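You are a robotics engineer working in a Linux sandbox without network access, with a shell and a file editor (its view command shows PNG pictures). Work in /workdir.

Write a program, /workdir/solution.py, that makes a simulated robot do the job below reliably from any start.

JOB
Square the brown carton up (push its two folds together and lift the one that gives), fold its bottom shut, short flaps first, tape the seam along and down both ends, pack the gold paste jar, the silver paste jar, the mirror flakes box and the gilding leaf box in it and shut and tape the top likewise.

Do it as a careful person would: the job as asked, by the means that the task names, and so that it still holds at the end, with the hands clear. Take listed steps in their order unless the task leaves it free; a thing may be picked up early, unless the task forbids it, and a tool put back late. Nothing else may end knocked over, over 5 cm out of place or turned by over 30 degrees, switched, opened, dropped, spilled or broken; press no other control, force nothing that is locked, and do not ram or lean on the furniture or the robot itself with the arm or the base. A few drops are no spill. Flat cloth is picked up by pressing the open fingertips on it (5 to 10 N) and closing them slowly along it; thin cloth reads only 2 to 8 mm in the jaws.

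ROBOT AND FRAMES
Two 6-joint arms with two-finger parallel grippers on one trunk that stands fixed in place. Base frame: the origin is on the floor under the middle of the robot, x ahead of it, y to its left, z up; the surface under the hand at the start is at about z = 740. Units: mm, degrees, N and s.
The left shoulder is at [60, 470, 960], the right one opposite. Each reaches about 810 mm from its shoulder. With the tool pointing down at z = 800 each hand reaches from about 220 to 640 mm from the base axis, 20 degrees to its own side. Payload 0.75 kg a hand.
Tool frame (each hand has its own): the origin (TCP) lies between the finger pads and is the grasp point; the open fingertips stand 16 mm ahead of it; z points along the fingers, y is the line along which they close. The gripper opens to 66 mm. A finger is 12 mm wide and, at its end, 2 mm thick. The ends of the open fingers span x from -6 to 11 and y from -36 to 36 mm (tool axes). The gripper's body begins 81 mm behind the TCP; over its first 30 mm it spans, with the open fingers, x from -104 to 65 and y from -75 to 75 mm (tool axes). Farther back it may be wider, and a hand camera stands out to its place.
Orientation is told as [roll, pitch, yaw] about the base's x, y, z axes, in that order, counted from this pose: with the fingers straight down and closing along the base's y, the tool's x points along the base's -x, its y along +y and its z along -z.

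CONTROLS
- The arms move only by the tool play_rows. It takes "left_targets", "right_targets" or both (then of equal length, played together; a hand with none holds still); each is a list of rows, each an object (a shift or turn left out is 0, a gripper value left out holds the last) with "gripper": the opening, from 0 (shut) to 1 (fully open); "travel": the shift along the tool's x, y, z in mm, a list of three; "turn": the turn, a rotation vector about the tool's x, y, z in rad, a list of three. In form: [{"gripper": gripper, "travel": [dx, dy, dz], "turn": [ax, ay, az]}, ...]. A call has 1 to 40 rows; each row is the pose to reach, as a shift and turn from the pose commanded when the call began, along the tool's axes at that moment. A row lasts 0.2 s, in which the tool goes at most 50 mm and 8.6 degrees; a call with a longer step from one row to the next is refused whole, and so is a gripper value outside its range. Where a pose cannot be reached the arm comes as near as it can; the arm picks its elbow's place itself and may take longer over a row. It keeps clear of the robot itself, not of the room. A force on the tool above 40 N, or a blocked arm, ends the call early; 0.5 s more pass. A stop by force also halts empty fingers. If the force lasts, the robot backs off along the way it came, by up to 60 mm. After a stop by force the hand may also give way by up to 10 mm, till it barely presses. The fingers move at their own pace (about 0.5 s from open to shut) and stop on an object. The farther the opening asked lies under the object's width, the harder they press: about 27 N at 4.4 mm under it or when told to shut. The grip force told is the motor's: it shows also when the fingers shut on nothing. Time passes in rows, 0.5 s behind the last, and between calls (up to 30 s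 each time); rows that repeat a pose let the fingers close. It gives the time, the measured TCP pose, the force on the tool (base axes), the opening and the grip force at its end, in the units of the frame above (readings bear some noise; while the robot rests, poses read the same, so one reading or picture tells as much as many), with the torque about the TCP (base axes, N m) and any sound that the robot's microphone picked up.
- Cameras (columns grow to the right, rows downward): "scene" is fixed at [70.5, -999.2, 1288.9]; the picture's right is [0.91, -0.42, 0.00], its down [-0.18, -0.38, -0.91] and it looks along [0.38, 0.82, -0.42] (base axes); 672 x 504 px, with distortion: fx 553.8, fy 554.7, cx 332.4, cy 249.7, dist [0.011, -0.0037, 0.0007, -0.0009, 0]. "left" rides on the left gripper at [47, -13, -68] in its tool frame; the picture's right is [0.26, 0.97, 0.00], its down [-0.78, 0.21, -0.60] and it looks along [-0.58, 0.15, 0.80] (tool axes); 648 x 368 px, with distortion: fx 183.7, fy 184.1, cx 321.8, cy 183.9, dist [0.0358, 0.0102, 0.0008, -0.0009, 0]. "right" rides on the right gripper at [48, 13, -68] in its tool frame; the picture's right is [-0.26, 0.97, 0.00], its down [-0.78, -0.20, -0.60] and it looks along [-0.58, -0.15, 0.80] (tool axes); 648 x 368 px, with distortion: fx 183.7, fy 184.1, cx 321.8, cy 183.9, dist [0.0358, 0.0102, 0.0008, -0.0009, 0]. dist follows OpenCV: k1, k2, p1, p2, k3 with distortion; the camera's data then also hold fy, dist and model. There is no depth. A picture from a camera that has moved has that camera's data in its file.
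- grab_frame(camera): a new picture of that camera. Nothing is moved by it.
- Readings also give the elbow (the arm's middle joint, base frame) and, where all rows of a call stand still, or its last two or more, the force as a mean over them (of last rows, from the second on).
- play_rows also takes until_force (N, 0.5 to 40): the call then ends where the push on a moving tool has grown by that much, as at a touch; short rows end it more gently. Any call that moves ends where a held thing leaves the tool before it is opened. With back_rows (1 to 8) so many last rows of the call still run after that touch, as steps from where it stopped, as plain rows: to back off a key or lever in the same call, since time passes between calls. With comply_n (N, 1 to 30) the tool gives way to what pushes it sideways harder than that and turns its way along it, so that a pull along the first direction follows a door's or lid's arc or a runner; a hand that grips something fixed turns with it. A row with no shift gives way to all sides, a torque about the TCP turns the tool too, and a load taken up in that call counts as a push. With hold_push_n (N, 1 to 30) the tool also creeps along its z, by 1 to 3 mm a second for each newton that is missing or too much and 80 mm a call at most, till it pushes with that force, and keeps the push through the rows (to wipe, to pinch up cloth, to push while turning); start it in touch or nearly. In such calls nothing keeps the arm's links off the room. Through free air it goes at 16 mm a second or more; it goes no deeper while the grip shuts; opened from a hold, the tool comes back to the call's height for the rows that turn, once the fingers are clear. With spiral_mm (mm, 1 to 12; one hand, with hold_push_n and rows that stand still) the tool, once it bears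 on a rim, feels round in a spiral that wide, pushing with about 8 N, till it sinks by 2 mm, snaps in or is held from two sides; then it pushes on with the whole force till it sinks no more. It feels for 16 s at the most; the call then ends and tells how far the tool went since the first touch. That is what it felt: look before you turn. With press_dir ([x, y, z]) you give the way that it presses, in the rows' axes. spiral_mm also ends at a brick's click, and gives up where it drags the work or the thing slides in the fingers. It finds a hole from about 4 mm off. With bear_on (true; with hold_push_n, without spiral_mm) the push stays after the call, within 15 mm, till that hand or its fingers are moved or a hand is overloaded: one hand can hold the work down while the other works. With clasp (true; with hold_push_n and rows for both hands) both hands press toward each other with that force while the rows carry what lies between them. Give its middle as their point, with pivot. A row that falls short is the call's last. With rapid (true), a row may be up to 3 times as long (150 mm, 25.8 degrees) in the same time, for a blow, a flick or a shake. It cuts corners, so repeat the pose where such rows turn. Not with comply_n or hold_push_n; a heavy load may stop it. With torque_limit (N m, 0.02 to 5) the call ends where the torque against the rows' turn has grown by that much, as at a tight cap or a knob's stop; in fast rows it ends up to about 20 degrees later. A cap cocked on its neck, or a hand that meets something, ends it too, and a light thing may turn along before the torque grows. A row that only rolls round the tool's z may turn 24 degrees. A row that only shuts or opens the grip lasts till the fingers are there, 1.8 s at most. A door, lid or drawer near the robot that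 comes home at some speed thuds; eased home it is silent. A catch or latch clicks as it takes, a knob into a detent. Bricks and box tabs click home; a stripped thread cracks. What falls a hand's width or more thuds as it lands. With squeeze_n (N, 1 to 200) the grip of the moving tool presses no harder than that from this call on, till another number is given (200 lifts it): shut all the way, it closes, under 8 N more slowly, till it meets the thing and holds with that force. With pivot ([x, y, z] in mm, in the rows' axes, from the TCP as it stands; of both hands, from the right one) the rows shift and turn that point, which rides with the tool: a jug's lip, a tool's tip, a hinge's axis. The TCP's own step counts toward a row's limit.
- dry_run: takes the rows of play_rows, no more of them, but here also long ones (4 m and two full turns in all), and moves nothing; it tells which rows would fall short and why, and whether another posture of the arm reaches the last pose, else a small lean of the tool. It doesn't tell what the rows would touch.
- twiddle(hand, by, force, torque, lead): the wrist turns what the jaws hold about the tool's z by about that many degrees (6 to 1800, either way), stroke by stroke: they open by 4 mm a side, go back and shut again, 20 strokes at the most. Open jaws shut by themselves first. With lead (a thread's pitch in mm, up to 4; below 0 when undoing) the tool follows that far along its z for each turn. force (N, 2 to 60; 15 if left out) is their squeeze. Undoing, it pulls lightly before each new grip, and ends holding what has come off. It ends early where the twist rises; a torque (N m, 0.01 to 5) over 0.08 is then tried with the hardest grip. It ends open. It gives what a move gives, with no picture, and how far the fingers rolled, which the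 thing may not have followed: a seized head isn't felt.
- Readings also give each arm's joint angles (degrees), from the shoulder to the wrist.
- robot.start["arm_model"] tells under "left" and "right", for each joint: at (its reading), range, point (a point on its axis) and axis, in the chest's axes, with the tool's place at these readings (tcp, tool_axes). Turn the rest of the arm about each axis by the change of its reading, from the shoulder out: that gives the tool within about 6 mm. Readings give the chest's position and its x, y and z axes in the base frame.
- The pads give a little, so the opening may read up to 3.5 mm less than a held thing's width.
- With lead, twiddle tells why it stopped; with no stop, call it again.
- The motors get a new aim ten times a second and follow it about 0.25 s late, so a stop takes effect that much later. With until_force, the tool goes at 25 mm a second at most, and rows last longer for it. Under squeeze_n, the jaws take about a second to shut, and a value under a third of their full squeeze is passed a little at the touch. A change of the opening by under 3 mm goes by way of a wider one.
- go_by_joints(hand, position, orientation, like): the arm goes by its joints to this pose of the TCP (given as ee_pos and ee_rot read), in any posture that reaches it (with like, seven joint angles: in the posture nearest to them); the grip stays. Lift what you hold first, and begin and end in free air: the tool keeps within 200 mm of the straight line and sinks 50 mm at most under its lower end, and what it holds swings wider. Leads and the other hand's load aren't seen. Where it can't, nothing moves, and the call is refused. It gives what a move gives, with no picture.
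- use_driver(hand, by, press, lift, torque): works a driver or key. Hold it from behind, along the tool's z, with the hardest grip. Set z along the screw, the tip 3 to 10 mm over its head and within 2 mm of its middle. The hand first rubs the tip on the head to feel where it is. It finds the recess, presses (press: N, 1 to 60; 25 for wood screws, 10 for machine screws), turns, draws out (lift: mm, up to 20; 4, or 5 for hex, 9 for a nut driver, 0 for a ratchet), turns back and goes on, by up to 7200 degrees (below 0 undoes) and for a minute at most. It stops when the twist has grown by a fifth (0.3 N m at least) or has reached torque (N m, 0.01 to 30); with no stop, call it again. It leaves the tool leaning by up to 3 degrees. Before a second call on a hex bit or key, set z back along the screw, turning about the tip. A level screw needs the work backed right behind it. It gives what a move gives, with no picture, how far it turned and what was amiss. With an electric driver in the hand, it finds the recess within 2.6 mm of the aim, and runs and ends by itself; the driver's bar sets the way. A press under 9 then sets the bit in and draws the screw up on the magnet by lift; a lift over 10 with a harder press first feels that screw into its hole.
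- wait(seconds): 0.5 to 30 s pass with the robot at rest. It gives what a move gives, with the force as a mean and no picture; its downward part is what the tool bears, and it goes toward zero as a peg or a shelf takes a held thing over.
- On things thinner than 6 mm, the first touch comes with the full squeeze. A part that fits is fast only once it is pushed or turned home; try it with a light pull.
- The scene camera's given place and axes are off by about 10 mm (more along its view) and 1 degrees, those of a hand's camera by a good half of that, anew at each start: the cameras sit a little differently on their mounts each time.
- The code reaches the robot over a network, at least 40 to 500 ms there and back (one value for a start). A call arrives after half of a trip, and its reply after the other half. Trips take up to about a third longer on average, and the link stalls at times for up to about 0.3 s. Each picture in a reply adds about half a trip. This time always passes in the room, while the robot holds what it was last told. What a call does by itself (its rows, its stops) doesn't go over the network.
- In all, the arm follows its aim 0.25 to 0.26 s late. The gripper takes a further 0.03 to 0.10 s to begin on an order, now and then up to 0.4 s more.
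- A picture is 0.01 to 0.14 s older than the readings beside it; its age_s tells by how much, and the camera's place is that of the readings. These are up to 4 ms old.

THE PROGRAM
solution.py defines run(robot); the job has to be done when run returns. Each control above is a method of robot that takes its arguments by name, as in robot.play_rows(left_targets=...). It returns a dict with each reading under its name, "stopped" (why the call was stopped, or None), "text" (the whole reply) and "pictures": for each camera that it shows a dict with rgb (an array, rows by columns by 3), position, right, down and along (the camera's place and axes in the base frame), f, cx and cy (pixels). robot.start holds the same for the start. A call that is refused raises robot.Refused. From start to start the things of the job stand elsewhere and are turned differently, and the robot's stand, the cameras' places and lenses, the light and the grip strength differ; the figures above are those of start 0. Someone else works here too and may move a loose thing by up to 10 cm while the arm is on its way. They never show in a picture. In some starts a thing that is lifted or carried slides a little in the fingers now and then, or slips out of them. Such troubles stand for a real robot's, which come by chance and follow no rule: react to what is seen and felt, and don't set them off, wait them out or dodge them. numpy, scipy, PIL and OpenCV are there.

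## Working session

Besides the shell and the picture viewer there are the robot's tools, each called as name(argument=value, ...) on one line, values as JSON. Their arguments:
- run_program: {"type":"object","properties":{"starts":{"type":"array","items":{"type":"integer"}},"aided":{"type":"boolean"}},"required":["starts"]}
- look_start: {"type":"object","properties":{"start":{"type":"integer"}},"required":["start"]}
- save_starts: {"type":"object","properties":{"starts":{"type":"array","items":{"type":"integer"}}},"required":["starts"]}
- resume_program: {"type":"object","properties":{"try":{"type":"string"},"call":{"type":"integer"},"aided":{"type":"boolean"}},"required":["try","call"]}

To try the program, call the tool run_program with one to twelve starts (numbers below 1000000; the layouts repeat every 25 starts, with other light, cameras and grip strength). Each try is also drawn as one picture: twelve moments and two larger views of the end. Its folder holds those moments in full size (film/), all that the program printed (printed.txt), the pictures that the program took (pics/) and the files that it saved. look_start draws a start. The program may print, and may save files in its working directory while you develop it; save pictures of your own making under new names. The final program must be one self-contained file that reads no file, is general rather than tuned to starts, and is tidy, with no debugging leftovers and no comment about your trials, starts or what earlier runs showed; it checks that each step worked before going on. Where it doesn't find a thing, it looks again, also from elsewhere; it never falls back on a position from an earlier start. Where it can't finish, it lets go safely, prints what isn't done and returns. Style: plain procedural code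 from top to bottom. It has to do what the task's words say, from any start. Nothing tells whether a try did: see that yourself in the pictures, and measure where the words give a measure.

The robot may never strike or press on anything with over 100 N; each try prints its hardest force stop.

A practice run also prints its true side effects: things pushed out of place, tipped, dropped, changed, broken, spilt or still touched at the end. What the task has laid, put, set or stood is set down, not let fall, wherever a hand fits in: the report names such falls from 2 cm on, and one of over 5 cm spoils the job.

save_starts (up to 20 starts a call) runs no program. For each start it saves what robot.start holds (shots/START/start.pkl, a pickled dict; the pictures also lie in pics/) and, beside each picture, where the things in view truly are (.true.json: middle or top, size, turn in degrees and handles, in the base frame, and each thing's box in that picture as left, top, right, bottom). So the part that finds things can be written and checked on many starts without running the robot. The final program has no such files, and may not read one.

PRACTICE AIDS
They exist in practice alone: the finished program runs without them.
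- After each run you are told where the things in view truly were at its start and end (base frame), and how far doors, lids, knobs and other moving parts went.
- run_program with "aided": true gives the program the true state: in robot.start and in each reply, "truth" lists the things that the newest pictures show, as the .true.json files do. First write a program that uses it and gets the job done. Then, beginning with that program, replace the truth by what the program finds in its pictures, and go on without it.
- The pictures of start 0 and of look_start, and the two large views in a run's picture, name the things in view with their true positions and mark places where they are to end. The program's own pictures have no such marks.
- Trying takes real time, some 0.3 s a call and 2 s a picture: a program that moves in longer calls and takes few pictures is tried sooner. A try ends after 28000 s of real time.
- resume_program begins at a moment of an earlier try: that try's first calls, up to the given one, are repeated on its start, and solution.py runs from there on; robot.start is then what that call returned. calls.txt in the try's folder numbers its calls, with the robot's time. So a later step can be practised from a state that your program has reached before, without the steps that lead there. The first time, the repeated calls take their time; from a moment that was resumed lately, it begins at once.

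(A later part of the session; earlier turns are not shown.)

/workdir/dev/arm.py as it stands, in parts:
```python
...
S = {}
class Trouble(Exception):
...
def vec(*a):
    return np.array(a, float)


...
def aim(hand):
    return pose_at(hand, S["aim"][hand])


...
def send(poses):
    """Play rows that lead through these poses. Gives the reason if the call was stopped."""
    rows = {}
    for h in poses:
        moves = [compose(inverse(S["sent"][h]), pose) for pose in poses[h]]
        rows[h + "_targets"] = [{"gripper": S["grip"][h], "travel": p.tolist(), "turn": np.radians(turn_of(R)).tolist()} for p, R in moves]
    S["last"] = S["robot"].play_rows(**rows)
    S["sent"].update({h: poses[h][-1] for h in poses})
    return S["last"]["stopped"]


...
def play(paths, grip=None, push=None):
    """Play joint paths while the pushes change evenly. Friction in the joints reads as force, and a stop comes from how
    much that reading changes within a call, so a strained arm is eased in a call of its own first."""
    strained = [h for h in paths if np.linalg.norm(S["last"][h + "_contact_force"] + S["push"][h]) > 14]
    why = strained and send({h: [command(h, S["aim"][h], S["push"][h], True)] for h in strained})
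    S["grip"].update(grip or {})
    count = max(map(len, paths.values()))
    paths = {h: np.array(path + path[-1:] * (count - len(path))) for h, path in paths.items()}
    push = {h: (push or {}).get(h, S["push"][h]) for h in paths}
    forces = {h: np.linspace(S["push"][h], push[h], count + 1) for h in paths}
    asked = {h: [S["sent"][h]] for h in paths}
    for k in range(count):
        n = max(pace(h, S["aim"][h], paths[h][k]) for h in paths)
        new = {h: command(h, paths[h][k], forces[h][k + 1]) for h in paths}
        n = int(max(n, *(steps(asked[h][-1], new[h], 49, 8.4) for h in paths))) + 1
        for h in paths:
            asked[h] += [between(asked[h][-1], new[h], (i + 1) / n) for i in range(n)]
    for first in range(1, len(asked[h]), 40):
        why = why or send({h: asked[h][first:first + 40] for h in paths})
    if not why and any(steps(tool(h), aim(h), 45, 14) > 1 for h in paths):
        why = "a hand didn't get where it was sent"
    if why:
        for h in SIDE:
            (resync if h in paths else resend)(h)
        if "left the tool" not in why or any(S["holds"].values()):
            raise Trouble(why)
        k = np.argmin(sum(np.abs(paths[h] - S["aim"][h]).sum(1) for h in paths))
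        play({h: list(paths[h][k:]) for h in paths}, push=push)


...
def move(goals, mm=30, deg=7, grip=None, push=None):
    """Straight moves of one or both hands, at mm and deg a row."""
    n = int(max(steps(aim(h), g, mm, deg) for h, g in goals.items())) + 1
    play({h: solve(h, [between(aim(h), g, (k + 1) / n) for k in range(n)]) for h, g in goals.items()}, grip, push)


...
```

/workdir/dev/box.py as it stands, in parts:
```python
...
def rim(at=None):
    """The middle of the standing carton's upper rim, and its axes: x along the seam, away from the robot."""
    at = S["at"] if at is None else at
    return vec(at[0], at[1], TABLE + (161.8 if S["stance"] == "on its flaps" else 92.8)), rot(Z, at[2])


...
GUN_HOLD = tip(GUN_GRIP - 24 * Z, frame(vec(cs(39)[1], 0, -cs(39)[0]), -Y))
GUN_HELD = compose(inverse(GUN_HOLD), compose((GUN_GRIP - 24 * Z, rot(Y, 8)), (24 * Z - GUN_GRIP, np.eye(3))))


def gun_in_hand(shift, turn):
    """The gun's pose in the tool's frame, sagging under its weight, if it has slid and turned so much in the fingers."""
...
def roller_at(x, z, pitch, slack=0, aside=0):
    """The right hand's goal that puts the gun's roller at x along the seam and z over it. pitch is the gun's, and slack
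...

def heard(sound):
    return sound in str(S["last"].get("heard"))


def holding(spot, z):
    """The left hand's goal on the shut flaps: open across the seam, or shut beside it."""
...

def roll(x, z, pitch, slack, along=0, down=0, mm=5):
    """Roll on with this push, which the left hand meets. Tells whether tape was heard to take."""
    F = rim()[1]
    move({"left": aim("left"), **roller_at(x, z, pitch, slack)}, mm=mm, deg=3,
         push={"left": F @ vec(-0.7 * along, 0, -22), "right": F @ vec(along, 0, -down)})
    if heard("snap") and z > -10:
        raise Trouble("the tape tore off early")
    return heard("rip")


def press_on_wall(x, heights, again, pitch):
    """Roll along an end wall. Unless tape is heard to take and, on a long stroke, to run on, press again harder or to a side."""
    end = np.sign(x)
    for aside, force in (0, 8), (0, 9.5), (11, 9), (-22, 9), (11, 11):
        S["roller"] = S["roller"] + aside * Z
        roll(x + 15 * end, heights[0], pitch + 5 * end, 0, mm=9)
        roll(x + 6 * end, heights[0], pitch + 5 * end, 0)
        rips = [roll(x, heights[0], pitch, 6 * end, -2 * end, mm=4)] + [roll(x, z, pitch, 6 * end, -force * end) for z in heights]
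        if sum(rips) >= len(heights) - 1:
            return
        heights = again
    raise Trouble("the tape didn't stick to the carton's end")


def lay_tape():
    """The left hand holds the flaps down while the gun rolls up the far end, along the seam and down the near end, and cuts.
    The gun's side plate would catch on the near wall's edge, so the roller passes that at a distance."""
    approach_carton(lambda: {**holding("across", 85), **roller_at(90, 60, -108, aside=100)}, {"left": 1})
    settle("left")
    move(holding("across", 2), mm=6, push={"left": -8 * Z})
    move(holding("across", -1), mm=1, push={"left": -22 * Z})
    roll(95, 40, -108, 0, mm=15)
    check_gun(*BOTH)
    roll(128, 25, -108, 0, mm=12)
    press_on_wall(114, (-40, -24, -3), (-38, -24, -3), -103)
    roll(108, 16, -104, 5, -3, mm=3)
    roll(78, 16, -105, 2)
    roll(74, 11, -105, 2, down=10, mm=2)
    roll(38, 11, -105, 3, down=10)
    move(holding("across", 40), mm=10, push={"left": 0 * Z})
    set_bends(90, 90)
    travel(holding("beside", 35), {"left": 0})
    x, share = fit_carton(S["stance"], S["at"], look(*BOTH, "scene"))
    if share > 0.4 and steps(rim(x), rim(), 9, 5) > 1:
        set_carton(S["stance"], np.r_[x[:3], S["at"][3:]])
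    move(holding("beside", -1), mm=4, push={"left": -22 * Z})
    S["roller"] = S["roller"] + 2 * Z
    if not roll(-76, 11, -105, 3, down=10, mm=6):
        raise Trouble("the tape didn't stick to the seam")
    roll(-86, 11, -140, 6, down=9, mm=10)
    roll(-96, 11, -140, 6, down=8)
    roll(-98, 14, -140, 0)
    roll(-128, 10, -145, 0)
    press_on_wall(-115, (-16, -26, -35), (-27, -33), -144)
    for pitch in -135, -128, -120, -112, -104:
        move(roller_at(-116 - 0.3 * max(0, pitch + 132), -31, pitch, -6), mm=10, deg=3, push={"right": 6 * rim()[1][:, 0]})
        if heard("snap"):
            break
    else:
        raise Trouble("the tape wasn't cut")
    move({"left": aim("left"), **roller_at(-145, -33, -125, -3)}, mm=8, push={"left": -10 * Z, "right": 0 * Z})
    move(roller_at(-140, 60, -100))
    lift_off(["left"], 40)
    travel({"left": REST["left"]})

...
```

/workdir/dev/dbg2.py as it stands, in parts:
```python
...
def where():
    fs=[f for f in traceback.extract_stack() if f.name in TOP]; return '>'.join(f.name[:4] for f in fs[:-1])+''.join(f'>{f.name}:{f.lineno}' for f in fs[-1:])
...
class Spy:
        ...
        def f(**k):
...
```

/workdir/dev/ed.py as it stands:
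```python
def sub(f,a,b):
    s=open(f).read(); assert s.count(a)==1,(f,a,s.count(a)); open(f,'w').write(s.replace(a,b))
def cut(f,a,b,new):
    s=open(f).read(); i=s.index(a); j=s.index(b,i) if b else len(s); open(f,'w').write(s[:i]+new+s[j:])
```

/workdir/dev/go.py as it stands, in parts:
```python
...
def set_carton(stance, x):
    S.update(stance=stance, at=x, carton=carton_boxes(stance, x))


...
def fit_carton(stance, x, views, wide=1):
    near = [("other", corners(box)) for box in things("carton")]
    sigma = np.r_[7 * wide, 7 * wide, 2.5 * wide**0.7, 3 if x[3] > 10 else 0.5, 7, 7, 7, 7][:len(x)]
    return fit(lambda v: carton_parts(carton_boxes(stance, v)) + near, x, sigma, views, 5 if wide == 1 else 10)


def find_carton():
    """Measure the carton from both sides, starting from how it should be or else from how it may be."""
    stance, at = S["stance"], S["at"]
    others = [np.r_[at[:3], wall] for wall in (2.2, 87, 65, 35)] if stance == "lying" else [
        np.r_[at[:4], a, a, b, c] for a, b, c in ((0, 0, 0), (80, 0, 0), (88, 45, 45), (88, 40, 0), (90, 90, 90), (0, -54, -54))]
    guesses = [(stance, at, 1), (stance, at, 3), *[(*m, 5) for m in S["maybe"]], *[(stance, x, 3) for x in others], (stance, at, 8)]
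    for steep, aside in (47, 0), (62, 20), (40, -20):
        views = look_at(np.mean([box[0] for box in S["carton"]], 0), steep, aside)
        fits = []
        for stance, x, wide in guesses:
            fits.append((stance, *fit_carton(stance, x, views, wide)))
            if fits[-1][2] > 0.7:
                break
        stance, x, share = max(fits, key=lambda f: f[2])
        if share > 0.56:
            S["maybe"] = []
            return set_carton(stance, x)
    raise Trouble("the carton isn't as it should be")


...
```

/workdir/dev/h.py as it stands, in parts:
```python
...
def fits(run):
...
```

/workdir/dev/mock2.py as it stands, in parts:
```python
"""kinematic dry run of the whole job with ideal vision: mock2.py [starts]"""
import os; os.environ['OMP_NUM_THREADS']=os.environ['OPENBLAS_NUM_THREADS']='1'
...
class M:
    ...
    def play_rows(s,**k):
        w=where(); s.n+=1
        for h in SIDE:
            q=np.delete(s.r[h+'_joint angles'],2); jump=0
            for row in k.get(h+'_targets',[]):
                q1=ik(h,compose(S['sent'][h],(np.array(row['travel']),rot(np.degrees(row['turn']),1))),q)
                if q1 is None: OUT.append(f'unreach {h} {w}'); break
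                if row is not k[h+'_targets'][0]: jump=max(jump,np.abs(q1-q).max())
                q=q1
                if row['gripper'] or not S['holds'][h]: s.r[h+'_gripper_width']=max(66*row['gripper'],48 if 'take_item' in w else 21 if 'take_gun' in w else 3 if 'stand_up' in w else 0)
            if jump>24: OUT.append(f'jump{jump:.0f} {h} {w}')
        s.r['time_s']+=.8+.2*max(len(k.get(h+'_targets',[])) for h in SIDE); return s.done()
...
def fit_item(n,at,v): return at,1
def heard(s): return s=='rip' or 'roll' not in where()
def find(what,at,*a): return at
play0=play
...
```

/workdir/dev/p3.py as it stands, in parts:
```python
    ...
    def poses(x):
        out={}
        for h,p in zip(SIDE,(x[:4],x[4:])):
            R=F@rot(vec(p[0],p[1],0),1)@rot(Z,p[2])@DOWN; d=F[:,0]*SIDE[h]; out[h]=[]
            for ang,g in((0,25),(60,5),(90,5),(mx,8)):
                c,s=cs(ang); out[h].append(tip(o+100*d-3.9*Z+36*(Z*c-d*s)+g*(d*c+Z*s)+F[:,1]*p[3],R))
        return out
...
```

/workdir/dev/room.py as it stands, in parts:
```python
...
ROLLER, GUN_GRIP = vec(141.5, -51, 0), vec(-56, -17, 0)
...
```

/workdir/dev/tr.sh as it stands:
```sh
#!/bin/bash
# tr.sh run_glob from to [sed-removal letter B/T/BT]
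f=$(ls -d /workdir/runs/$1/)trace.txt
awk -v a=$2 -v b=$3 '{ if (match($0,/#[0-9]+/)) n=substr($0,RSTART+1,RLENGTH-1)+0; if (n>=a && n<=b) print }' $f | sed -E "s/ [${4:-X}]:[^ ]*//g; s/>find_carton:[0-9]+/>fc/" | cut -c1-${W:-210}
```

```bash
cd /workdir/dev; grep -E '==|TROUB' ../runs/060_start161/out.txt | cut -c1-170 | sed -n 4,9p; ./tr.sh 060_start161 130 185 T | cut -c1-160 | grep -v '^>>   ' 
```

```text
== #105 190s fold the bottom shut C[381 -28 -19 94 116 0] B:0,-0,0,1 T:,-0,1,0 
TROUBLE Trouble("the flaps didn't fold down") [('shut_flaps', 1603)]
== #177 295s fold the bottom shut C[393 -34 -11 90 116 0] B:91,88,52,52 T:0,-0,1,-0 
TROUBLE Trouble("the flaps didn't fold down") [('shut_flaps', 1603)]
== #197 333s fold the bottom shut C[395 -34 -10 90 116 0] B:91,88,53,53 T:0,-0,1,-0 
== #211 362s tape the bottom C[397 -34 -9 90 116 0] B:91,88,53,53 T:0,-0,1,-0 
#130 233s shut>crease_short:1554 L[309 371 1031]e[-1 1 1]F[4 -1 1]w65.6 q112 R[488 -25 875]e[0 0 1]F[-1 -1 4]w26.2 q65 C[385 -41 -18 93 116 0] B:153,74,0,0  
#131 234s shut>crease_short:1556 R[486 -24 886]e[-1 1 1]F[-1 -1 -4]w39.4 q64 C[389 -43 -18 93 117 0] B:134,74,0,0  
#132 235s shut>crease_short:1556 R[487 -23 898]e[-1 2 0]F[-1 -1 -4]w47.4 q62 C[393 -42 -19 93 116 0] B:117,74,0,0  
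#133 236s shut>crease_short:1556 R[487 -23 911]e[-1 2 1]F[0 -1 -4]w58.6 q61 C[394 -41 -20 93 116 0] B:100,74,0,0  
#134 238s shut>crease_short:1556 R[486 -23 959]e[-1 1 0]F[-1 0 -4]w65.6 q55 C[394 -41 -20 93 116 0] B:91,74,0,0  
#135 239s shut>crease_short:1550 L[309 371 1031]e[-1 1 1]F[3 -1 1]w65.6 q112 R[317 37 960]e[1 1 1]F[7 9 0]w46.4 q77 C[394 -40 -19 93 116 0] B:91,74,0,0  
#139 242s shut>crea>fc L[302 124 1091]e[0 2 2]F[-5 6 -4]w65.6 q96 R[294 -179 1089]e[1 2 1]F[4 6 3]w65.6 q106 C[394 -40 -19 93 116 0] B:91,74,0,0  
#143 246s shut>crease_short:1550 L[313 370 1031]e[3 0 1]F[6 -3 2]w65.6 q111 R[323 32 960]e[0 1 1]F[-5 -8 0]w46.4 q77 C[394 -40 -19 93 116 0] B:91,74,0,0  
#147 250s shut>crease_short:1552 R[321 33 877]e[-2 3 3]F[-1 1 4]w43.5 q85 C[386 -33 -16 93 116 0] B:91,136,0,0  
#148 252s shut>crease_short:1553 R[321 33 875]e[-2 3 1]F[-1 -2 4]w26.2 q85 C[393 -37 -16 93 116 0] B:91,152,0,0  
#149 254s shut>crease_short:1554 L[311 371 1030]e[1 1 0]F[4 -3 0]w65.6 q112 R[321 33 875]e[-2 3 1]F[-1 -2 4]w25.9 q85 C[393 -37 -16 93 116 0] B:91,152,0,0  
#150 256s shut>crease_short:1556 R[321 32 890]e[-2 2 6]F[0 2 -2]w34.2 q85 C[390 -36 -15 93 116 0] B:91,133,0,0  
#151 257s shut>crease_short:1556 R[322 32 901]e[-1 2 3]F[0 0 -5]w47.4 q83 C[387 -34 -13 93 116 0] B:91,113,0,0  
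#152 259s shut>crease_short:1556 R[322 32 913]e[-2 2 2]F[-2 -1 -5]w58.2 q83 C[387 -34 -13 93 116 0] B:91,98,0,0  
#153 260s shut>crease_short:1556 R[322 32 959]e[-2 2 0]F[0 -1 -5]w65.9 q78 C[387 -34 -13 93 116 0] B:91,92,0,0  
#154 262s shut>fc L[310 116 1086]e[1 1 -2]F[-4 5 -3]w65.6 q95 R[299 -184 1090]e[2 2 3]F[4 5 2]w65.9 q106 C[387 -34 -13 93 116 0] B:91,92,0,0  
#158 267s >shut_flaps:1592 L[391 78 1023]e[0 0 1]F[-6 5 0]w0.0 q90 R[395 -147 1020]e[1 0 -2]F[-1 0 3]w0.0 q110 C[387 -34 -13 93 116 0] B:91,92,0,0  
#162 269s >shut_flaps:1593 L[391 72 974]e[1 0 1]F[1 1 4]w0.0 q95 R[395 -139 973]e[-1 1 0]F[2 -1 4]w0.0 q115 C[387 -34 -13 93 116 0] B:,92,0,0  
#163 272s >shut_flaps:1594 L[378 7 943]e[3 -1 8]F[-3 5 7]w0.0 q89 R[406 -76 942]e[9 -4 7]F[2 -4 6]w0.0 q107 C[389 -34 -12 93 116 0] B:,92,62,65  
#164 274s >shut_flaps:1595 L[375 4 920]e[1 0 -1]F[1 0 9]w0.0 q90 R[399 -69 921]e[1 -1 0]F[2 -1 12]w0.0 q108 C[389 -33 -12 93 116 0] B:,92,90,90  
#165 280s >shut_flaps:1596 L[375 4 920]e[1 0 -1]F[1 0 10]w0.0 q90 R[398 -69 921]e[1 0 1]F[1 0 10]w0.0 q108 C[389 -33 -12 93 116 0] B:,92,90,90  
#166 282s >shut_flaps:1598 L[381 31 965]e[0 -1 -1]F[7 -6 -1]w0.0 q90 R[407 -98 965]e[1 2 0]F[6 5 -2]w0.0 q107 C[393 -34 -11 90 116 0] B:,88,52,52  
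#167 283s >shut_flaps:1599 L[383 31 1015]e[2 -1 -1]F[1 0 -5]w0.0 q85 R[405 -99 1015]e[-1 0 -1]F[-1 1 -4]w0.0 q103 C[393 -34 -11 90 116 0] B:,88,52,52  
#168 286s shut>fc L[304 121 1087]e[1 0 1]F[4 -6 2]w65.9 q96 R[295 -181 1085]e[1 1 0]F[3 3 2]w65.9 q107 C[393 -34 -11 90 116 0] B:,88,52,52  
>> TROUBLE Trouble("the flaps didn't fold down") [('shut_flaps', 1603)]
#172 292s >get_clear:1886 L[293 136 1152]e[0 -1 -1]F[1 0 -4]w65.9 q86 C[393 -34 -11 90 116 0] B:91,88,52,52  
#173 294s >get_clear:1886 R[282 -196 1152]e[0 0 -1]F[0 1 -4]w65.9 q97 C[393 -34 -11 90 116 0] B:91,88,52,52  
#174 295s >fc L[308 123 1089]e[1 0 2]F[0 -1 3]w65.9 q96 R[299 -180 1087]e[1 -1 1]F[1 0 4]w65.9 q106 C[393 -34 -11 90 116 0] B:91,88,52,52  
>> == #177 295s fold the bottom shut C[393 -34 -11 90 116 0] B:91,88,52,52 
#178 304s >shut_flaps:1592 L[395 79 1022]e[0 0 -1]F[-6 4 -1]w0.0 q90 R[403 -146 1022]e[1 -1 0]F[2 1 4]w0.0 q108 C[393 -34 -11 90 116 0] B:91,88,52,52  
#182 307s >shut_flaps:1593 L[394 74 974]e[0 0 1]F[0 0 3]w0.0 q95 R[404 -141 974]e[0 -1 1]F[2 -1 3]w0.0 q113 C[393 -34 -11 90 116 0] B:,88,52,52  
#183 310s >shut_flaps:1594 L[380 8 935]e[0 0 0]F[-5 8 4]w0.0 q90 R[407 -73 935]e[4 -1 0]F[4 -1 5]w0.0 q106 C[391 -34 -11 93 116 0] B:,89,71,74  
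#184 312s >shut_flaps:1595 L[379 5 920]e[1 1 -1]F[2 -1 8]w0.0 q90 R[404 -68 922]e[0 0 1]F[0 0 9]w0.0 q106 C[391 -33 -11 93 116 0] B:,90,90,90  
#185 318s >shut_flaps:1596 L[379 5 919]e[0 0 -1]F[0 0 10]w0.0 q90 R[404 -68 921]e[0 0 1]F[2 0 11]w0.0 q106 C[391 -33 -11 93 116 0] B:,90,90,90  
```

```bash
cd /workdir/dev; ./tr.sh 060_start161 168 211 T | cut -c1-160 | grep  '^>>   '; for s in 170 155 166; do echo $s; grep -E 'lay_tape:17(5[2-9]|60)' ../runs/060_start$s/trace.txt | grep -v '>>' | sed -E 's/ [BT]:[^ ]*//g; s/tape>lay_tape//; s/L\[[^R]*//; s/ q[0-9]+ C\[[^]]*\]//; s/ [0-9]+s / /' | awk -F'[# ]' '$2>400' | head -n $([ $s = 170 ] && echo 20 || echo 32); done
```

```text
>>   #171 fit shut>fc w1 [394 -32 -12 89 88 88 53 46] sh0.69 err[ 0.7  2.5 -0.4 -0.6] B:91,88,52,52
>>   #171 fit shut>fc w3 [394 -32 -12 89 88 88 53 50] sh0.70 err[ 0.7  2.4 -0.2 -0.5] B:91,88,52,52
>>   #171 fit shut>fc w3 [394 -35 -12 89 -6 5 -2 1] sh0.47 err[ 0.6 -0.3 -0.2 -0.4] B:91,88,52,52
>>   #171 fit shut>fc w3 [394 -35 -11 89 80 81 1 9] sh0.51 err[ 0.5 -0.1  0.1 -0.4] B:91,88,52,52
>>   #171 fit shut>fc w3 [394 -32 -12 89 88 88 53 50] sh0.70 err[ 0.7  2.4 -0.2 -0.5] B:91,88,52,52
>>   #171 fit shut>fc w3 [394 -32 -12 89 88 88 53 11] sh0.70 err[ 0.7  2.4 -0.3 -0.5] B:91,88,52,52
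>>   #177 fit >fc w1 [394 -32 -13 88 88 89 53 12] sh0.70 err[ 0.6  2.1 -1.4 -1.2] B:91,88,52,52
>>   #177 fit >fc w3 [394 -32 -13 88 88 89 53 18] sh0.70 err[ 0.6  2.5 -1.3 -1.1] B:91,88,52,52
>>   #177 fit >fc w3 [394 -35 -12 89 -5 5 -4 2] sh0.47 err[ 0.7 -0.4 -0.3 -0.5] B:91,88,52,52
>>   #177 fit >fc w3 [394 -35 -12 89 80 80 14 9] sh0.53 err[ 0.7 -0.3 -0.1 -0.5] B:91,88,52,52
>>   #177 fit >fc w3 [394 -31 -12 89 88 88 52 54] sh0.65 err[ 0.9  2.9 -0.3 -0.2] B:91,88,52,52
>>   #177 fit >fc w3 [394 -32 -12 89 88 88 53 10] sh0.70 err[ 0.6  2.4 -1.  -0.8] B:91,88,52,52
>>   #181 fit >shut_flaps:1592 w1 [395 -34 -11 90 88 88 54 16] sh0.80 err[1.8 0.4 0.7 0.5] B:91,88,52,52
>>   #191 fit shut>fc w1 [396 -31 -11 90 88 88 54 52] sh0.68 err[ 0.9  3.  -0.5 -0.5] B:91,88,53,53
>>   #191 fit shut>fc w3 [396 -32 -11 89 88 88 54 51] sh0.69 err[ 0.9  2.9 -0.5 -0.6] B:91,88,53,53
>>   #191 fit shut>fc w3 [396 -34 -11 89 -6 6 1 1] sh0.50 err[ 0.8  0.6 -0.2 -0.5] B:91,88,53,53
>>   #191 fit shut>fc w3 [396 -34 -10 90 80 81 18 13] sh0.55 err[ 0.7  0.7 -0.1 -0.4] B:91,88,53,53
>>   #191 fit shut>fc w3 [396 -32 -11 89 88 88 54 51] sh0.69 err[ 0.9  2.9 -0.5 -0.6] B:91,88,53,53
>>   #191 fit shut>fc w3 [396 -32 -11 89 88 88 53 12] sh0.70 err[ 0.9  2.8 -0.7 -0.8] B:91,88,53,53
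>>   #197 fit >fc w1 [395 -31 -11 89 88 89 53 14] sh0.69 err[ 0.7  3.3 -0.8 -0.8] B:91,88,53,53
>>   #197 fit >fc w3 [395 -31 -11 89 88 89 52 14] sh0.68 err[ 0.7  3.3 -1.  -0.9] B:91,88,53,53
>>   #197 fit >fc w3 [396 -34 -10 90 -6 7 -7 6] sh0.52 err[ 0.8  0.6  0.3 -0.2] B:91,88,53,53
>>   #197 fit >fc w3 [396 -33 -10 90 80 81 18 14] sh0.55 err[ 0.7  1.   0.4 -0.1] B:91,88,53,53
>>   #197 fit >fc w3 [396 -31 -11 89 88 89 54 52] sh0.67 err[ 0.7  3.3 -0.8 -0.7] B:91,88,53,53
>>   #197 fit >fc w3 [395 -31 -11 89 88 89 53 14] sh0.67 err[ 0.7  3.2 -0.9 -0.9] B:91,88,53,53
>>   #197 fit >fc w3 [395 -31 -11 89 90 91 93 86] sh0.52 err[ 0.7  3.1 -0.7 -0.6] B:91,88,53,53
>>   #197 fit >fc w3 [396 -33 -9 90 -1 6 -65 -40] sh0.39 err[0.9 1.8 1.  0.5] B:91,88,53,53
>>   #197 fit >fc w8 [395 -31 -11 89 88 89 53 14] sh0.69 err[ 0.7  3.2 -0.9 -0.8] B:91,88,53,53
>>   #201 fit >shut_flaps:1592 w1 [397 -34 -10 90 88 89 58 21] sh0.72 err[2.1 0.5 0.4 0.3] B:91,88,53,53
>>   #211 fit shut>fc w1 [398 -31 -9 90 88 89 54 51] sh0.71 err[ 0.9  2.7 -0.3 -0.2] B:91,88,53,53
170
#522 :1752 R[275 -22 1061]e[1 0 5]F[4 5 8]w21.8 gun[2 4 -5][0 4 0] roller[-78 -1 11]  rip, rip, rip
#523 :1754 R[154 2 1006]e[3 -3 -1]F[1 -1 4]w22.7 gun[2 6 -5][-1 3 4] roller[-76 -11 10]  
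#524 :1755 R[144 5 1005]e[3 -2 -2]F[2 -6 3]w22.7 gun[2 6 -5][-1 3 5] roller[-86 -11 10]  rip
#525 :1756 R[140 5 1007]e[1 -2 -3]F[2 -6 -4]w21.8 gun[3 5 -5][-1 3 0] roller[-91 -12 9]  
#526 :1757 R[98 13 988]e[2 -2 -5]F[3 -6 -3]w21.8 gun[4 5 -6][-1 3 -1] roller[-122 -11 1]  
#527 :1758 R[86 15 954]e[2 -3 -2]F[1 1 -2]w21.8 gun[2 5 -5][-2 3 -1] roller[-126 -13 -23]  
#528 :1758 R[93 13 955]e[0 -3 -1]F[-4 7 -7]w21.8 gun[3 4 -5][-1 3 -1] roller[-119 -13 -23]  
#529 :1758 R[105 13 967]e[-5 0 -1]F[-8 10 -6]w22.1 gun[3 4 -5][2 1 -5] roller[-117 -13 -21]  
#530 :1758 R[111 12 969]e[0 -1 0]F[-7 6 -6]w22.7 gun[3 3 -5][3 0 -7] roller[-117 -16 -25]  
#531 :1758 R[111 12 958]e[0 -1 0]F[-8 3 1]w22.7 gun[2 3 -4][3 0 -7] roller[-116 -17 -35]  
#532 :1758 R[111 11 949]e[1 -1 -1]F[-9 2 2]w22.7 gun[2 3 -5][3 0 -7] roller[-116 -17 -44]  
#533 :1758 R[86 15 942]e[2 -3 -3]F[3 -7 -2]w22.7 gun[2 3 -5][3 0 -8] roller[-141 -21 -51]  
#534 :1758 R[95 13 943]e[2 -3 -2]F[-3 8 -8]w22.7 gun[3 3 -5][2 0 -8] roller[-133 -21 -51]  
#535 :1758 R[110 10 953]e[-1 -3 -4]F[-4 8 -8]w22.7 gun[3 3 -5][4 0 -7] roller[-116 -21 -39]  
#536 :1758 R[111 10 954]e[0 -3 -3]F[-8 6 -7]w23.0 gun[2 3 -5][3 0 -8] roller[-118 -21 -40]  
#537 :1758 R[112 10 952]e[1 -2 1]F[-10 3 2]w23.0 gun[3 3 -4][3 0 -8] roller[-117 -20 -42]  
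#538 :1758 R[89 26 941]e[3 -3 -4]F[4 -8 -2]w23.0 gun[2 3 -4][3 0 -8] roller[-143 -13 -53]  
#539 :1758 R[97 24 942]e[2 -3 -3]F[-3 8 -7]w23.0 gun[2 3 -4][3 -1 -8] roller[-134 -14 -52]  
#540 :1758 R[113 20 953]e[0 -3 -4]F[-5 8 -9]w23.0 gun[2 3 -5][4 -1 -7] roller[-117 -11 -40]  
#541 :1758 R[114 21 954]e[1 -3 -4]F[-7 2 -8]w23.0 gun[3 3 -5][4 -1 -8] roller[-117 -11 -40]  snap, rip
155
#520 :1752 R[274 2 1057]e[4 0 -4]F[5 6 7]w22.1 gun[0 1 0][-1 0 5] roller[-62 2 10]  rip, rip, rip
#521 :1754 R[144 26 1007]e[0 2 -3]F[2 0 4]w22.1 gun[-1 0 -1][-1 -1 5] roller[-86 2 10]  rip, rip
#522 :1755 R[136 27 1007]e[2 1 -4]F[2 -6 2]w22.2 gun[-2 1 0][-1 -1 5] roller[-93 1 10]  
#523 :1756 R[130 28 1008]e[-1 2 -4]F[2 -6 -3]w21.8 gun[1 1 0][0 0 0] roller[-100 6 10]  
#524 :1757 R[88 34 992]e[0 1 -4]F[2 -4 -3]w21.6 gun[-1 1 0][0 -1 0] roller[-129 3 7]  
#525 :1758 R[74 33 952]e[-2 -1 -7]F[2 -2 -1]w21.6 gun[0 1 0][0 -1 0] roller[-132 -2 -22]  
#526 :1758 R[83 34 954]e[-2 0 -5]F[-4 9 -8]w21.6 gun[-1 0 0][0 -1 0] roller[-123 3 -19]  
#527 :1758 R[98 34 969]e[-4 3 -2]F[-6 8 -6]w21.8 gun[0 0 0][1 -2 -3] roller[-117 4 -15]  
#528 :1758 R[105 31 968]e[3 1 -3]F[-7 9 -7]w22.2 gun[1 -1 0][1 -2 -7] roller[-117 1 -24]  rip
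#529 :1758 R[105 32 960]e[3 1 -1]F[-6 2 1]w22.1 gun[1 -1 0][1 -2 -7] roller[-117 1 -32]  
#530 :1758 R[105 31 951]e[3 0 -1]F[-6 3 2]w22.2 gun[1 0 0][1 -2 -6] roller[-117 2 -41]  
#531 :1758 R[75 36 943]e[-1 1 -4]F[3 -6 -3]w22.2 gun[1 -1 1][1 -1 -7] roller[-148 1 -49]  
#532 :1758 R[83 36 943]e[-2 2 -5]F[-2 9 -7]w22.2 gun[1 -1 0][1 -2 -7] roller[-142 1 -51]  
#533 :1758 R[104 32 955]e[1 1 -5]F[-2 8 -6]w22.2 gun[1 -1 0][2 -2 -7] roller[-117 2 -35]  
#534 :1758 R[104 32 956]e[2 1 -4]F[-8 7 -7]w22.1 gun[1 -1 1][2 -2 -6] roller[-117 1 -35]  
#535 :1758 R[104 33 949]e[2 2 -5]F[-5 0 1]w22.2 gun[1 0 0][1 -1 -7] roller[-117 4 -41]  
#536 :1758 R[76 48 942]e[-1 2 -5]F[2 -7 -3]w22.2 gun[1 -1 0][1 -2 -7] roller[-149 12 -50]  
#537 :1758 R[86 44 942]e[-1 0 -5]F[-4 7 -9]w22.2 gun[0 0 0][1 -2 -7] roller[-141 9 -51]  
#538 :1758 R[105 42 954]e[1 0 -6]F[-3 8 -8]w22.2 gun[0 -1 0][1 -2 -6] roller[-118 9 -36]  
#539 :1758 R[106 42 955]e[2 0 -5]F[-7 6 -6]w22.2 gun[1 -1 0][2 -2 -7] roller[-117 11 -36]  
#540 :1758 R[107 43 951]e[3 1 -3]F[-7 0 0]w22.2 gun[1 0 0][1 -2 -7] roller[-117 12 -40]  
#541 :1758 R[74 26 944]e[0 2 -3]F[-1 9 -8]w22.2 gun[0 0 0][1 -2 -7] roller[-147 -10 -47]  
#542 :1758 R[83 24 942]e[-1 1 -5]F[-4 7 -8]w22.2 gun[0 0 1][1 -2 -7] roller[-139 -12 -49]  
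#543 :1758 R[102 21 956]e[1 1 -4]F[-4 9 -7]w22.2 gun[1 -1 0][2 -2 -6] roller[-117 -10 -35]  
#544 :1758 R[102 21 956]e[2 1 -4]F[-8 7 -6]w22.2 gun[0 0 0][2 -2 -7] roller[-117 -10 -34]  
#545 :1758 R[103 21 952]e[2 1 -2]F[-6 2 2]w22.2 gun[1 0 0][1 -2 -7] roller[-117 -9 -40]  
#546 :1758 R[76 37 944]e[0 2 -4]F[3 -6 -2]w22.2 gun[1 -1 0][2 -2 -6] roller[-148 2 -49]  
#547 :1758 R[82 34 944]e[-3 0 -3]F[-3 8 -7]w22.2 gun[1 0 1][1 -2 -7] roller[-141 -3 -49]  
#548 :1758 R[103 31 955]e[0 1 -5]F[-3 9 -7]w22.2 gun[1 -1 0][2 -2 -6] roller[-118 -1 -36]  
#549 :1758 R[104 31 955]e[2 0 -5]F[-9 5 -7]w22.2 gun[0 -1 1][2 -2 -6] roller[-116 0 -35]  
#550 :1758 R[105 32 951]e[3 1 -3]F[-7 1 1]w22.2 gun[1 -1 0][2 -2 -7] roller[-116 0 -40]  
#611 :1752 R[281 -13 1062]e[2 0 2]F[5 5 7]w21.6 gun[1 2 -3][0 3 0] roller[-78 7 11]  rip, rip, rip, rip
166
#490 :1752 R[278 2 1060]e[1 0 -2]F[5 7 5]w21.6 gun[0 3 0][-2 1 1] roller[-79 5 10]  rip, rip, rip, rip
#491 :1754 R[150 18 1010]e[2 1 -2]F[1 1 4]w22.1 gun[0 2 0][-1 0 5] roller[-86 5 10]  rip
#492 :1755 R[137 20 1010]e[-2 1 -2]F[1 -6 0]w22.1 gun[0 2 1][-1 0 5] roller[-102 4 9]  
#493 :1756 R[135 21 1012]e[-1 2 -1]F[0 0 0]w21.6 gun[1 1 0][-1 0 -2] roller[-109 5 6]  
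#494 :1757 R[91 23 994]e[-1 0 -2]F[2 -6 -3]w21.6 gun[1 2 1][0 0 -2] roller[-137 3 1]  
#495 :1758 R[81 25 958]e[0 0 -1]F[1 0 -1]w21.6 gun[1 1 1][0 0 -3] roller[-139 4 -26]  
#496 :1758 R[89 25 957]e[0 1 -2]F[-4 8 -7]w21.6 gun[0 1 0][0 0 -3] roller[-131 4 -25]  
#497 :1758 R[107 21 971]e[0 -1 -1]F[-4 7 -7]w22.0 gun[1 1 0][1 -1 -6] roller[-118 1 -19]  
#498 :1758 R[109 21 972]e[2 -1 0]F[-8 9 -6]w22.1 gun[2 0 0][1 0 -6] roller[-117 4 -20]  rip
#499 :1758 R[110 21 962]e[3 -1 1]F[-7 3 1]w22.1 gun[2 0 1][1 0 -7] roller[-117 2 -30]  
#500 :1758 R[110 21 953]e[3 -1 0]F[-6 1 2]w22.1 gun[2 0 1][1 0 -7] roller[-117 2 -39]  
#501 :1758 R[80 25 948]e[0 0 0]F[2 -6 -2]w22.1 gun[1 1 1][1 -1 -7] roller[-149 0 -45]  
#502 :1758 R[88 23 948]e[-1 -1 0]F[-4 7 -7]w22.1 gun[1 0 1][1 -1 -6] roller[-140 -1 -46]  
#503 :1758 R[109 21 959]e[2 -1 -2]F[-3 7 -8]w22.1 gun[2 0 1][1 -1 -7] roller[-118 0 -33]  
#504 :1758 R[110 20 960]e[3 -2 -1]F[-6 5 -6]w22.1 gun[1 0 0][2 0 -6] roller[-117 2 -32]  
#505 :1758 R[110 22 955]e[3 0 0]F[-7 0 0]w22.1 gun[1 0 1][2 -2 -7] roller[-118 0 -39]  
#506 :1758 R[82 36 947]e[1 1 -1]F[4 -6 -3]w22.1 gun[1 0 1][3 -1 -6] roller[-148 12 -46]  
#507 :1758 R[91 34 947]e[0 -1 -2]F[-4 8 -8]w22.1 gun[1 0 1][3 -1 -6] roller[-140 11 -47]  
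#508 :1758 R[110 33 959]e[1 0 -1]F[-3 8 -8]w22.1 gun[2 0 1][3 -1 -6] roller[-117 11 -31]  
#509 :1758 R[111 33 960]e[3 0 0]F[-8 8 -7]w22.1 gun[1 0 1][3 -2 -7] roller[-118 9 -31]  
#510 :1758 R[111 33 954]e[3 0 0]F[-5 -2 0]w22.1 gun[1 -1 1][4 -2 -7] roller[-118 11 -38]  
#511 :1758 R[80 14 948]e[1 0 0]F[-2 8 -7]w22.1 gun[1 0 1][4 -2 -6] roller[-147 -14 -45]  
#512 :1758 R[88 12 946]e[0 -1 -2]F[-3 8 -8]w22.1 gun[1 0 1][4 -2 -6] roller[-139 -15 -47]  
#513 :1758 R[106 11 959]e[1 0 -1]F[-4 9 -7]w22.1 gun[1 0 1][4 -2 -6] roller[-118 -15 -32]  
#514 :1758 R[107 10 960]e[1 -1 -1]F[-7 8 -6]w22.1 gun[1 0 1][3 -2 -6] roller[-117 -15 -32]  
#515 :1758 R[107 11 955]e[2 0 1]F[-7 0 1]w22.1 gun[0 -1 1][4 -3 -7] roller[-119 -14 -37]  
#516 :1758 R[80 25 948]e[0 1 0]F[3 -6 -3]w22.1 gun[0 0 2][5 -2 -6] roller[-148 -2 -44]  
#517 :1758 R[89 25 948]e[0 1 0]F[-3 7 -8]w22.1 gun[0 0 1][4 -3 -6] roller[-142 -4 -46]  
#518 :1758 R[108 21 959]e[1 -1 -2]F[-2 6 -7]w22.1 gun[1 -1 1][5 -3 -6] roller[-118 -4 -32]  
#519 :1758 R[110 21 960]e[3 -1 0]F[-9 8 -6]w22.1 gun[1 -1 2][5 -3 -6] roller[-119 -5 -32]  
#520 :1758 R[110 22 956]e[3 0 1]F[-8 1 2]w22.1 gun[0 -1 1][6 -4 -7] roller[-119 -4 -37]  
#589 :1752 R[291 19 1059]e[3 -2 -1]F[4 5 6]w21.6 gun[0 2 0][-3 0 1] roller[-75 2 10]  rip, rip, rip, rip
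```

```bash
cd /workdir/dev; cat > tw.py <<'E'
import sys,re,glob
end=int(sys.argv[1])
for pat in sys.argv[2:]:
  for d in sorted(glob.glob(f'/workdir/runs/{pat}*/')):
    o=[];prev=None
    for l in list(open(d+'trace.txt'))+['put_gun_back']:
        m=re.match(r'#(\d+) .*lay_tape:(\d+) .* C\[(.*?)\].* roller\[(.*?)\](.*)',l)
        if m:
            x,y,z=map(int,m[4].split()); h=m[5].replace('rip','R').replace('snap','S').replace(',','').replace(' ','')
            if z<5 and 105<x*end<119.5: o.append(f'{-z}{h}' if prev is not None and abs(y-prev)<4 else f'({y}){-z}{h}'); prev=y if prev is None or abs(y-prev)>=4 else prev; top='T' if int(m[3].split()[4])<80 else 'B'
            elif o and x*end>100: o.append('/'+h) if o[-1]!='/' or h else 0
        elif 'put_gun_back' in l and o:
            print(d.split('/')[-2].replace('start',''),top,' '.join(o)[:150]); o=[];prev=None
E
python3 tw.py -1 056 057 058 059 060
```

```text
056_101 B (-3)14 19R 28R 39 / (5)20 20R 27R 39 / (-20)20 21 31 39 / (-11)20 20R 30R 39 37R /S /
056_101 T (2)13 19R 28R 38 / (7)20 20R 29R 40 / (-18)21 22 29 38 / (-8)20 21R 29R 38 /R /S /
056_103 B (-3)25 22 25R 37 48R 48 /S /
056_115 B (9)23 24R 32 42R 44 /S /
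056_118 B (12)17 19R 31 41 /R / (22)22 22 32 41 / (-1)23 23R 32 42R 42 40S /
056_118 T (11)16 16R 29R 38 / (17)19 20 31 (21)38 / (-4)19 19R 29 38 / (6)19 20R 29 38 37 /S /
056_122 B (9)20 21R 30R 41R 42 /S /
056_122 T (10)22 23R (6)35 44R / /S /
056_123 B (9)18 19R 30R 39 / (19)20 20 29 39 / (-5)20 21R 29R 40 / (4)21 20R 29R 40 41R /S /
056_123 T (0)15 19 19R 31R 40 /R / (7)22 22R 30R 42 /R / (-16)23 23 31 40R 41 38S /
056_124 B (9)16 16R 29R (5)41 / (15)23 23 30 40 /R / (-11)22 22R 31 41 /R / (-4)22 21R 33R /R / /S /
056_137 B (3)14 21R (-1)31 41 /R / (6)22 22R 32 41 / (-19)22 22 31 42 / (-6)23 23 33 42R / /S /
056_137 T (7)16 23R 33 (3)44R /SR / /S /
057_125 B (-8)13 11R 27R 36 (-12)36 34S /
057_125 T (0)-1 / 10 10R 11 11 / (5)13 17 29R 38 / (-21)17 18 (-17)28 39 / (-11)17 18R (-7)28R 38 37R /S /
057_131 B (0)17 20 20R 32R 43R (-6)43 /S /
057_131 T (-3)10 17R (-9)32R 43 36 / /S /
057_133 B (7)23 22R 33 44R 45 /S /
057_139 B (5)15 22R 36 46R 47 45S /
057_139 T (0)12 16R (-6)31R 42 37 36S /
057_140 B (3)24 24R 32 45R 45 /S /
057_140 T (8)21 21R 30R 41 43R 40S /
057_142 B (5)24 26 26R 36 47R 49 /S /
057_142 T (15)14 16R (11)28R 39 39R 37S /
057_146 B (9)27R 24 25 38 49R / (16)33 32 39 49 / (-10)32 32R 38 49R / /S /
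057_146 T (4)18 16R 16 28R 40 41R /RS /
057_149 B (7)11 11R 25R 35 38R 37S /
057_149 T (1)11 14R 26R 36 38R (-4)36S /
058_128 B (3)10 10R 10 11 / (9)0 -4R -3 -4 / (-22)-3 -4 -4 -3 / -3 /
058_128 B (2)8 11R 10 (-2)11 / (3)7 10 11 11 / (-23)11 10 26 / (-15)16 / /S /
060_133 B (7)28 30 30R 38 47R 47 /S /
060_143 B (5)21 19 22R 34 41R 43 /S /
060_143 T (6)18 24R (1)35 43R 40 38S /
060_152 B (4)22 22R 26 36 45R 45 43S /
060_152 T (-14)18 22R 22 34 43 / (-19)38 38 43 / (-9)36 36R 43R 41 39S /
060_155 B (1)19 19 23R 33 42 /R / 36 37R 40 42R /S /
060_155 T (4)15 24R 32 41 / 35 35 41 / (9)36 36 40 / (-10)35 34 40 / (-1)36 35 40
060_155 T (-1)21R 25R 34 45R (-6)45 43S /
060_160 B (5)20 24R 33 42 /R / 35 34R 38 41R /S /
060_160 T (3)24 24R 33 42R 43 /S /
060_161 B (-2)21 19R 20 32R 41 41R 39S /
060_161 T (1)11 12R 26R 33 34 (-3)31S /
060_166 B (2)22 25R 33 43R 41 38S /
060_166 T (1)19 20R 30 39 / 33 32 39 / (11)31 31 38 / (-15)32 32 37 / (-4)32 32 37
060_166 T (3)21 21R 30R 40 41R 38S /
060_169 B (-13)23 25R 34 43 / (-18)39 38 44 / (-10)39 39 45R / /S /
060_169 T (-6)20 21R 32R 40 (-10)39R /S /
060_170 B (-2)20R 24R (-6)34 43R 43 /S /
060_170 T (-13)23 21 25 (-17)35 44 / (-21)39 40 42 / (-11)40 40SR 44R 44 /S /
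```

```bash
cd /workdir/dev; python3 - <<'E'
exec(open('ed.py').read())
sub('go.py','''        fits = []
        for stance, x, wide in guesses:
            fits.append((stance, *fit_carton(stance, x, views, wide)))
            if fits[-1][2] > 0.7:
                break
        stance, x, share = max(fits, key=lambda f: f[2])
        if share > 0.56:
            S["maybe"] = []
            return set_carton(stance, x)
''','''        best = None, None, 0.52
        for stance, x, wide in guesses:
            x, share = fit_carton(stance, x, views, wide)
            if share > best[2] + 0.04:
                best = stance, x, share
            if share > 0.7:
                break
        if best[0]:
            S["maybe"] = []
            return set_carton(*best[:2])
''')
s=open('box.py').read()
a=s.index('def press_on_wall'); b=s.index('def lay_tape')
s=s[:a]+'''def press_on_wall(x, heights, again, pitch):
    """Roll along an end wall. Unless tape is heard both to take and to run on, press again harder or to a side."""
    end, rips = np.sign(x), 0
    for aside, force in (0, 8), (0, 9.5), (11, 9), (-22, 9), (11, 11):
        S["roller"] = S["roller"] + aside * Z
        roll(x + 15 * end, heights[0], pitch + 5 * end, 0, mm=9)
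        roll(x + 6 * end, heights[0], pitch + 5 * end, 0)
        for z, push in (heights[0], 2), *product(heights, [force]):
            rips += roll(x, z, pitch, 6 * end, -push * end, mm=5 if push > 2 else 4)
            if end < 0 and rips < 2 and heard("snap"):
                raise Trouble("the tape tore off early")
        if rips > 1:
            return
        heights = again if rips else heights
    if rips < (2 if end > 0 else 1):
        raise Trouble("the tape didn't stick to the carton's end")


'''+s[b:]
open('box.py','w').write(s)
E
python3 tw.py 1 057 060
```

```text
057_125 B (-6)42R 42 43 24R 23 8R 7
057_125 T (1)45 45 44 44 45R (5)32R 11R /
057_131 B (0)45 45 46R 30R 28 14R 12
057_131 T (5)37 36R 36 25 (9)-3R
057_133 B (-1)50 (3)50 36R 35 14R 13 /
057_139 B (-1)48R 49 (4)32R 31 16R 14 /
057_139 T (12)45 45 (7)43R 44 30R 13R
057_140 B (-5)39 39 39 (1)24R 23 2 0 / (10)41 41 (16)43 27R 26 5 4 / (-4)43 44 (0)44 31R 31 9 7R /S / (6)45 47 (12)46R 31 30 9R 9
057_140 T (-6)45 44 44 44 (0)45R 34R 13R /
057_142 B (2)47 48 47R 47 47 37R 34 16R 16 /
057_142 T (5)47 47 46 46R 34 14R
057_146 B (7)53 54 (3)53 53 52 37R 37 19R 17 /
057_146 T (-2)46 (-10)45R (-6)46 34R 13R
057_149 B (-2)44 45 44R 46 (2)30R 28 8R 10
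057_149 T (0)43 43 43 43 45R 31R 11R /
060_133 B (2)49 49 49 (6)35R 35 14R 13 /
060_143 B (-1)43R 44 (3)45 33R 31 10R 9 /
060_143 T (5)44 (9)44 42 42 41R (5)42R 42 (10)27R 7R
060_152 B (3)44 46 44 (-1)44R (5)45 32R 33 13R 10
060_152 T (0)43R 44 31R 11R /
060_155 B (-2)48R 47 (3)46 33R 31 14R 16 /
060_155 T (-3)47 45 45R (1)46 32R 12R /
060_155 T (-1)44R 44 (3)44 34R 12R
060_160 B (2)45 47 (-2)44R 45 47 31R 31 (3)12R 11
060_160 T (3)45 45 46R 33 12R
060_161 B (-7)37 / 38R 38 (-3)39 22 21R 3 1R /RS / 38R 38 (1)38 22 21R 7 6 /S / (15)40 40 42 28 27 9 9 / (-4)41R 41 (0)45 27R 11R 8
060_161 T (-9)35R 35 (-4)37 25 (2)0R
060_166 B (5)43 46 42R 42 42 26R 26 7R 6
060_166 T (-1)40 42 40R 41 (5)40 27 2R
060_166 T (-3)43 44 45R 33R (1)12R
060_169 B (-3)43 44 45 46 46R (-8)29R 11R 9
060_169 T (-3)43 44 43 (1)44R (-5)32R 10R
060_170 B (2)41 41R 44R 26 10R 4
060_170 T (-1)46 (-6)45R 47 34R 13R
```

```bash
cd /workdir/dev; python3 - <<'E'
exec(open('ed.py').read())
sub('arm.py','''    S["sent"].update({h: poses[h][-1] for h in poses})
''','''    S["sent"].update({h: poses[h][-1] for h in poses})
    S["heard"] += str(S["last"].get("heard"))
''')
sub('arm.py','''    strained = [h for h in paths''','''    S["heard"] = ""
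    strained = [h for h in paths''')
s=open('box.py').read()
a=s.index('def roll(x'); b=s.index('def lay_tape')
s=s[:a]+'''def roll(x, z, pitch, slack, along=0, down=0, mm=5):
    """Roll on with this push, which the left hand meets. Gives what was heard: tape rips off the roll as it takes."""
    F = rim()[1]
    move({"left": aim("left"), **roller_at(x, z, pitch, slack)}, mm=mm, deg=3,
         push={"left": F @ vec(-0.7 * along, 0, -22), "right": F @ vec(along, 0, -down)})
    if "snap" in S["heard"] and z > -10:
        raise Trouble("the tape tore off early")
    return S["heard"]


def stroke(x, heights, pitch, aside, force):
    """Set the roller on an end wall and roll it through these heights."""
    end = np.sign(x)
    S["roller"] = S["roller"] + aside * Z
    roll(x + 15 * end, heights[0], pitch + 5 * end, 0, mm=9)
    roll(x + 6 * end, heights[0], pitch + 5 * end, 0)
    return roll(x, heights[0], pitch, 6 * end, -2 * end, mm=4) + "".join(roll(x, z, pitch, 6 * end, -force * end) for z in heights)


def tape_far_end():
    if not any(stroke(114, (-40, -24, -3), -103, *way).count("rip") > 1 for way in STROKES):
        raise Trouble("the tape didn't stick to the carton's far end")


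def tape_near_end():
    heard = ""
    for way in STROKES:
        if heard.count("rip") < 2:
            heard += stroke(-115, (-27, -33) if "rip" in heard else (-16, -26, -35), -144, *way)
    if "rip" not in heard.split("snap")[0]:
        raise Trouble("the tape didn't stick to the carton's near end")


'''+s[b:]
s=s.replace('''def heard(sound):
    return sound in str(S["last"].get("heard"))


''','')
s=s.replace('press_on_wall(114, (-40, -24, -3), (-38, -24, -3), -103)','tape_far_end()').replace('press_on_wall(-115, (-16, -26, -35), (-27, -33), -144)','tape_near_end()')
s=s.replace('if not roll(-76, 11, -105, 3, down=10, mm=6):','if "rip" not in roll(-76, 11, -105, 3, down=10, mm=6):').replace('if heard("snap"):','if "snap" in S["heard"]:')
s=s.replace('''(24 * Z - GUN_GRIP, np.eye(3))))
''','''(24 * Z - GUN_GRIP, np.eye(3))))
# Where tape isn't heard to take on an end wall, the next stroke goes so much farther to the side and presses so hard.
STROKES = [(0, 8), (0, 9.5), (11, 9), (-22, 9), (11, 11)]
''')
open('box.py','w').write(s)
sub('mock2.py',"def heard(s): return s=='rip' or 'roll' not in where()\n","")
sub('mock2.py',"w=where(); s.n+=1","w=where(); s.n+=1; s.r['heard']='rip' if 'roll' in w else 'snap'")
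E
grep -n 'heard' box.py; (timeout 560 python3 mock2.py > /tmp/m.txt); grep -c '^L' /tmp/m.txt; grep -E 'TROUBLE|Error|Traceback' /tmp/m.txt | cut -c1-600; grep -E '^L(8|3) ' /tmp/m.txt | cut -c1-700
```

```text
197:# Where tape isn't heard to take on an end wall, the next stroke goes so much farther to the side and presses so hard.
293:    """Roll on with this push, which the left hand meets. Gives what was heard: tape rips off the roll as it takes."""
297:    if "snap" in S["heard"] and z > -10:
299:    return S["heard"]
317:    heard = ""
319:        if heard.count("rip") < 2:
320:            heard += stroke(-115, (-27, -33) if "rip" in heard else (-16, -26, -35), -144, *way)
321:    if "rip" not in heard.split("snap")[0]:
357:        if "snap" in S["heard"]:
30
L3 cpu19 sim831 calls384 pics129 [gil l [463 130]>[480 150]]; [sil r [568 -44]>[ 590 -130]]; [mir l [454 -38]>[550 200]]; [gol l [373 -48]>[350 160]]; [slide [ 348 -197  -28]]; [slide [ 410 -180  -90]]; [raise [ 410 -190  -90]]
L8 cpu15 sim826 calls386 pics126 [mir l [540  43]>[280 -90]]; [gil r [599 -98]>[ 600 -280]]; [gol r [437  65]>[ 580 -200]]; [sil r [328  90]>[ 580 -370]]; [mir r [280 -90]>[ 280 -800]]; [slide [ 410 -160  -90]]; [raise [ 410 -170  -90]]
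```

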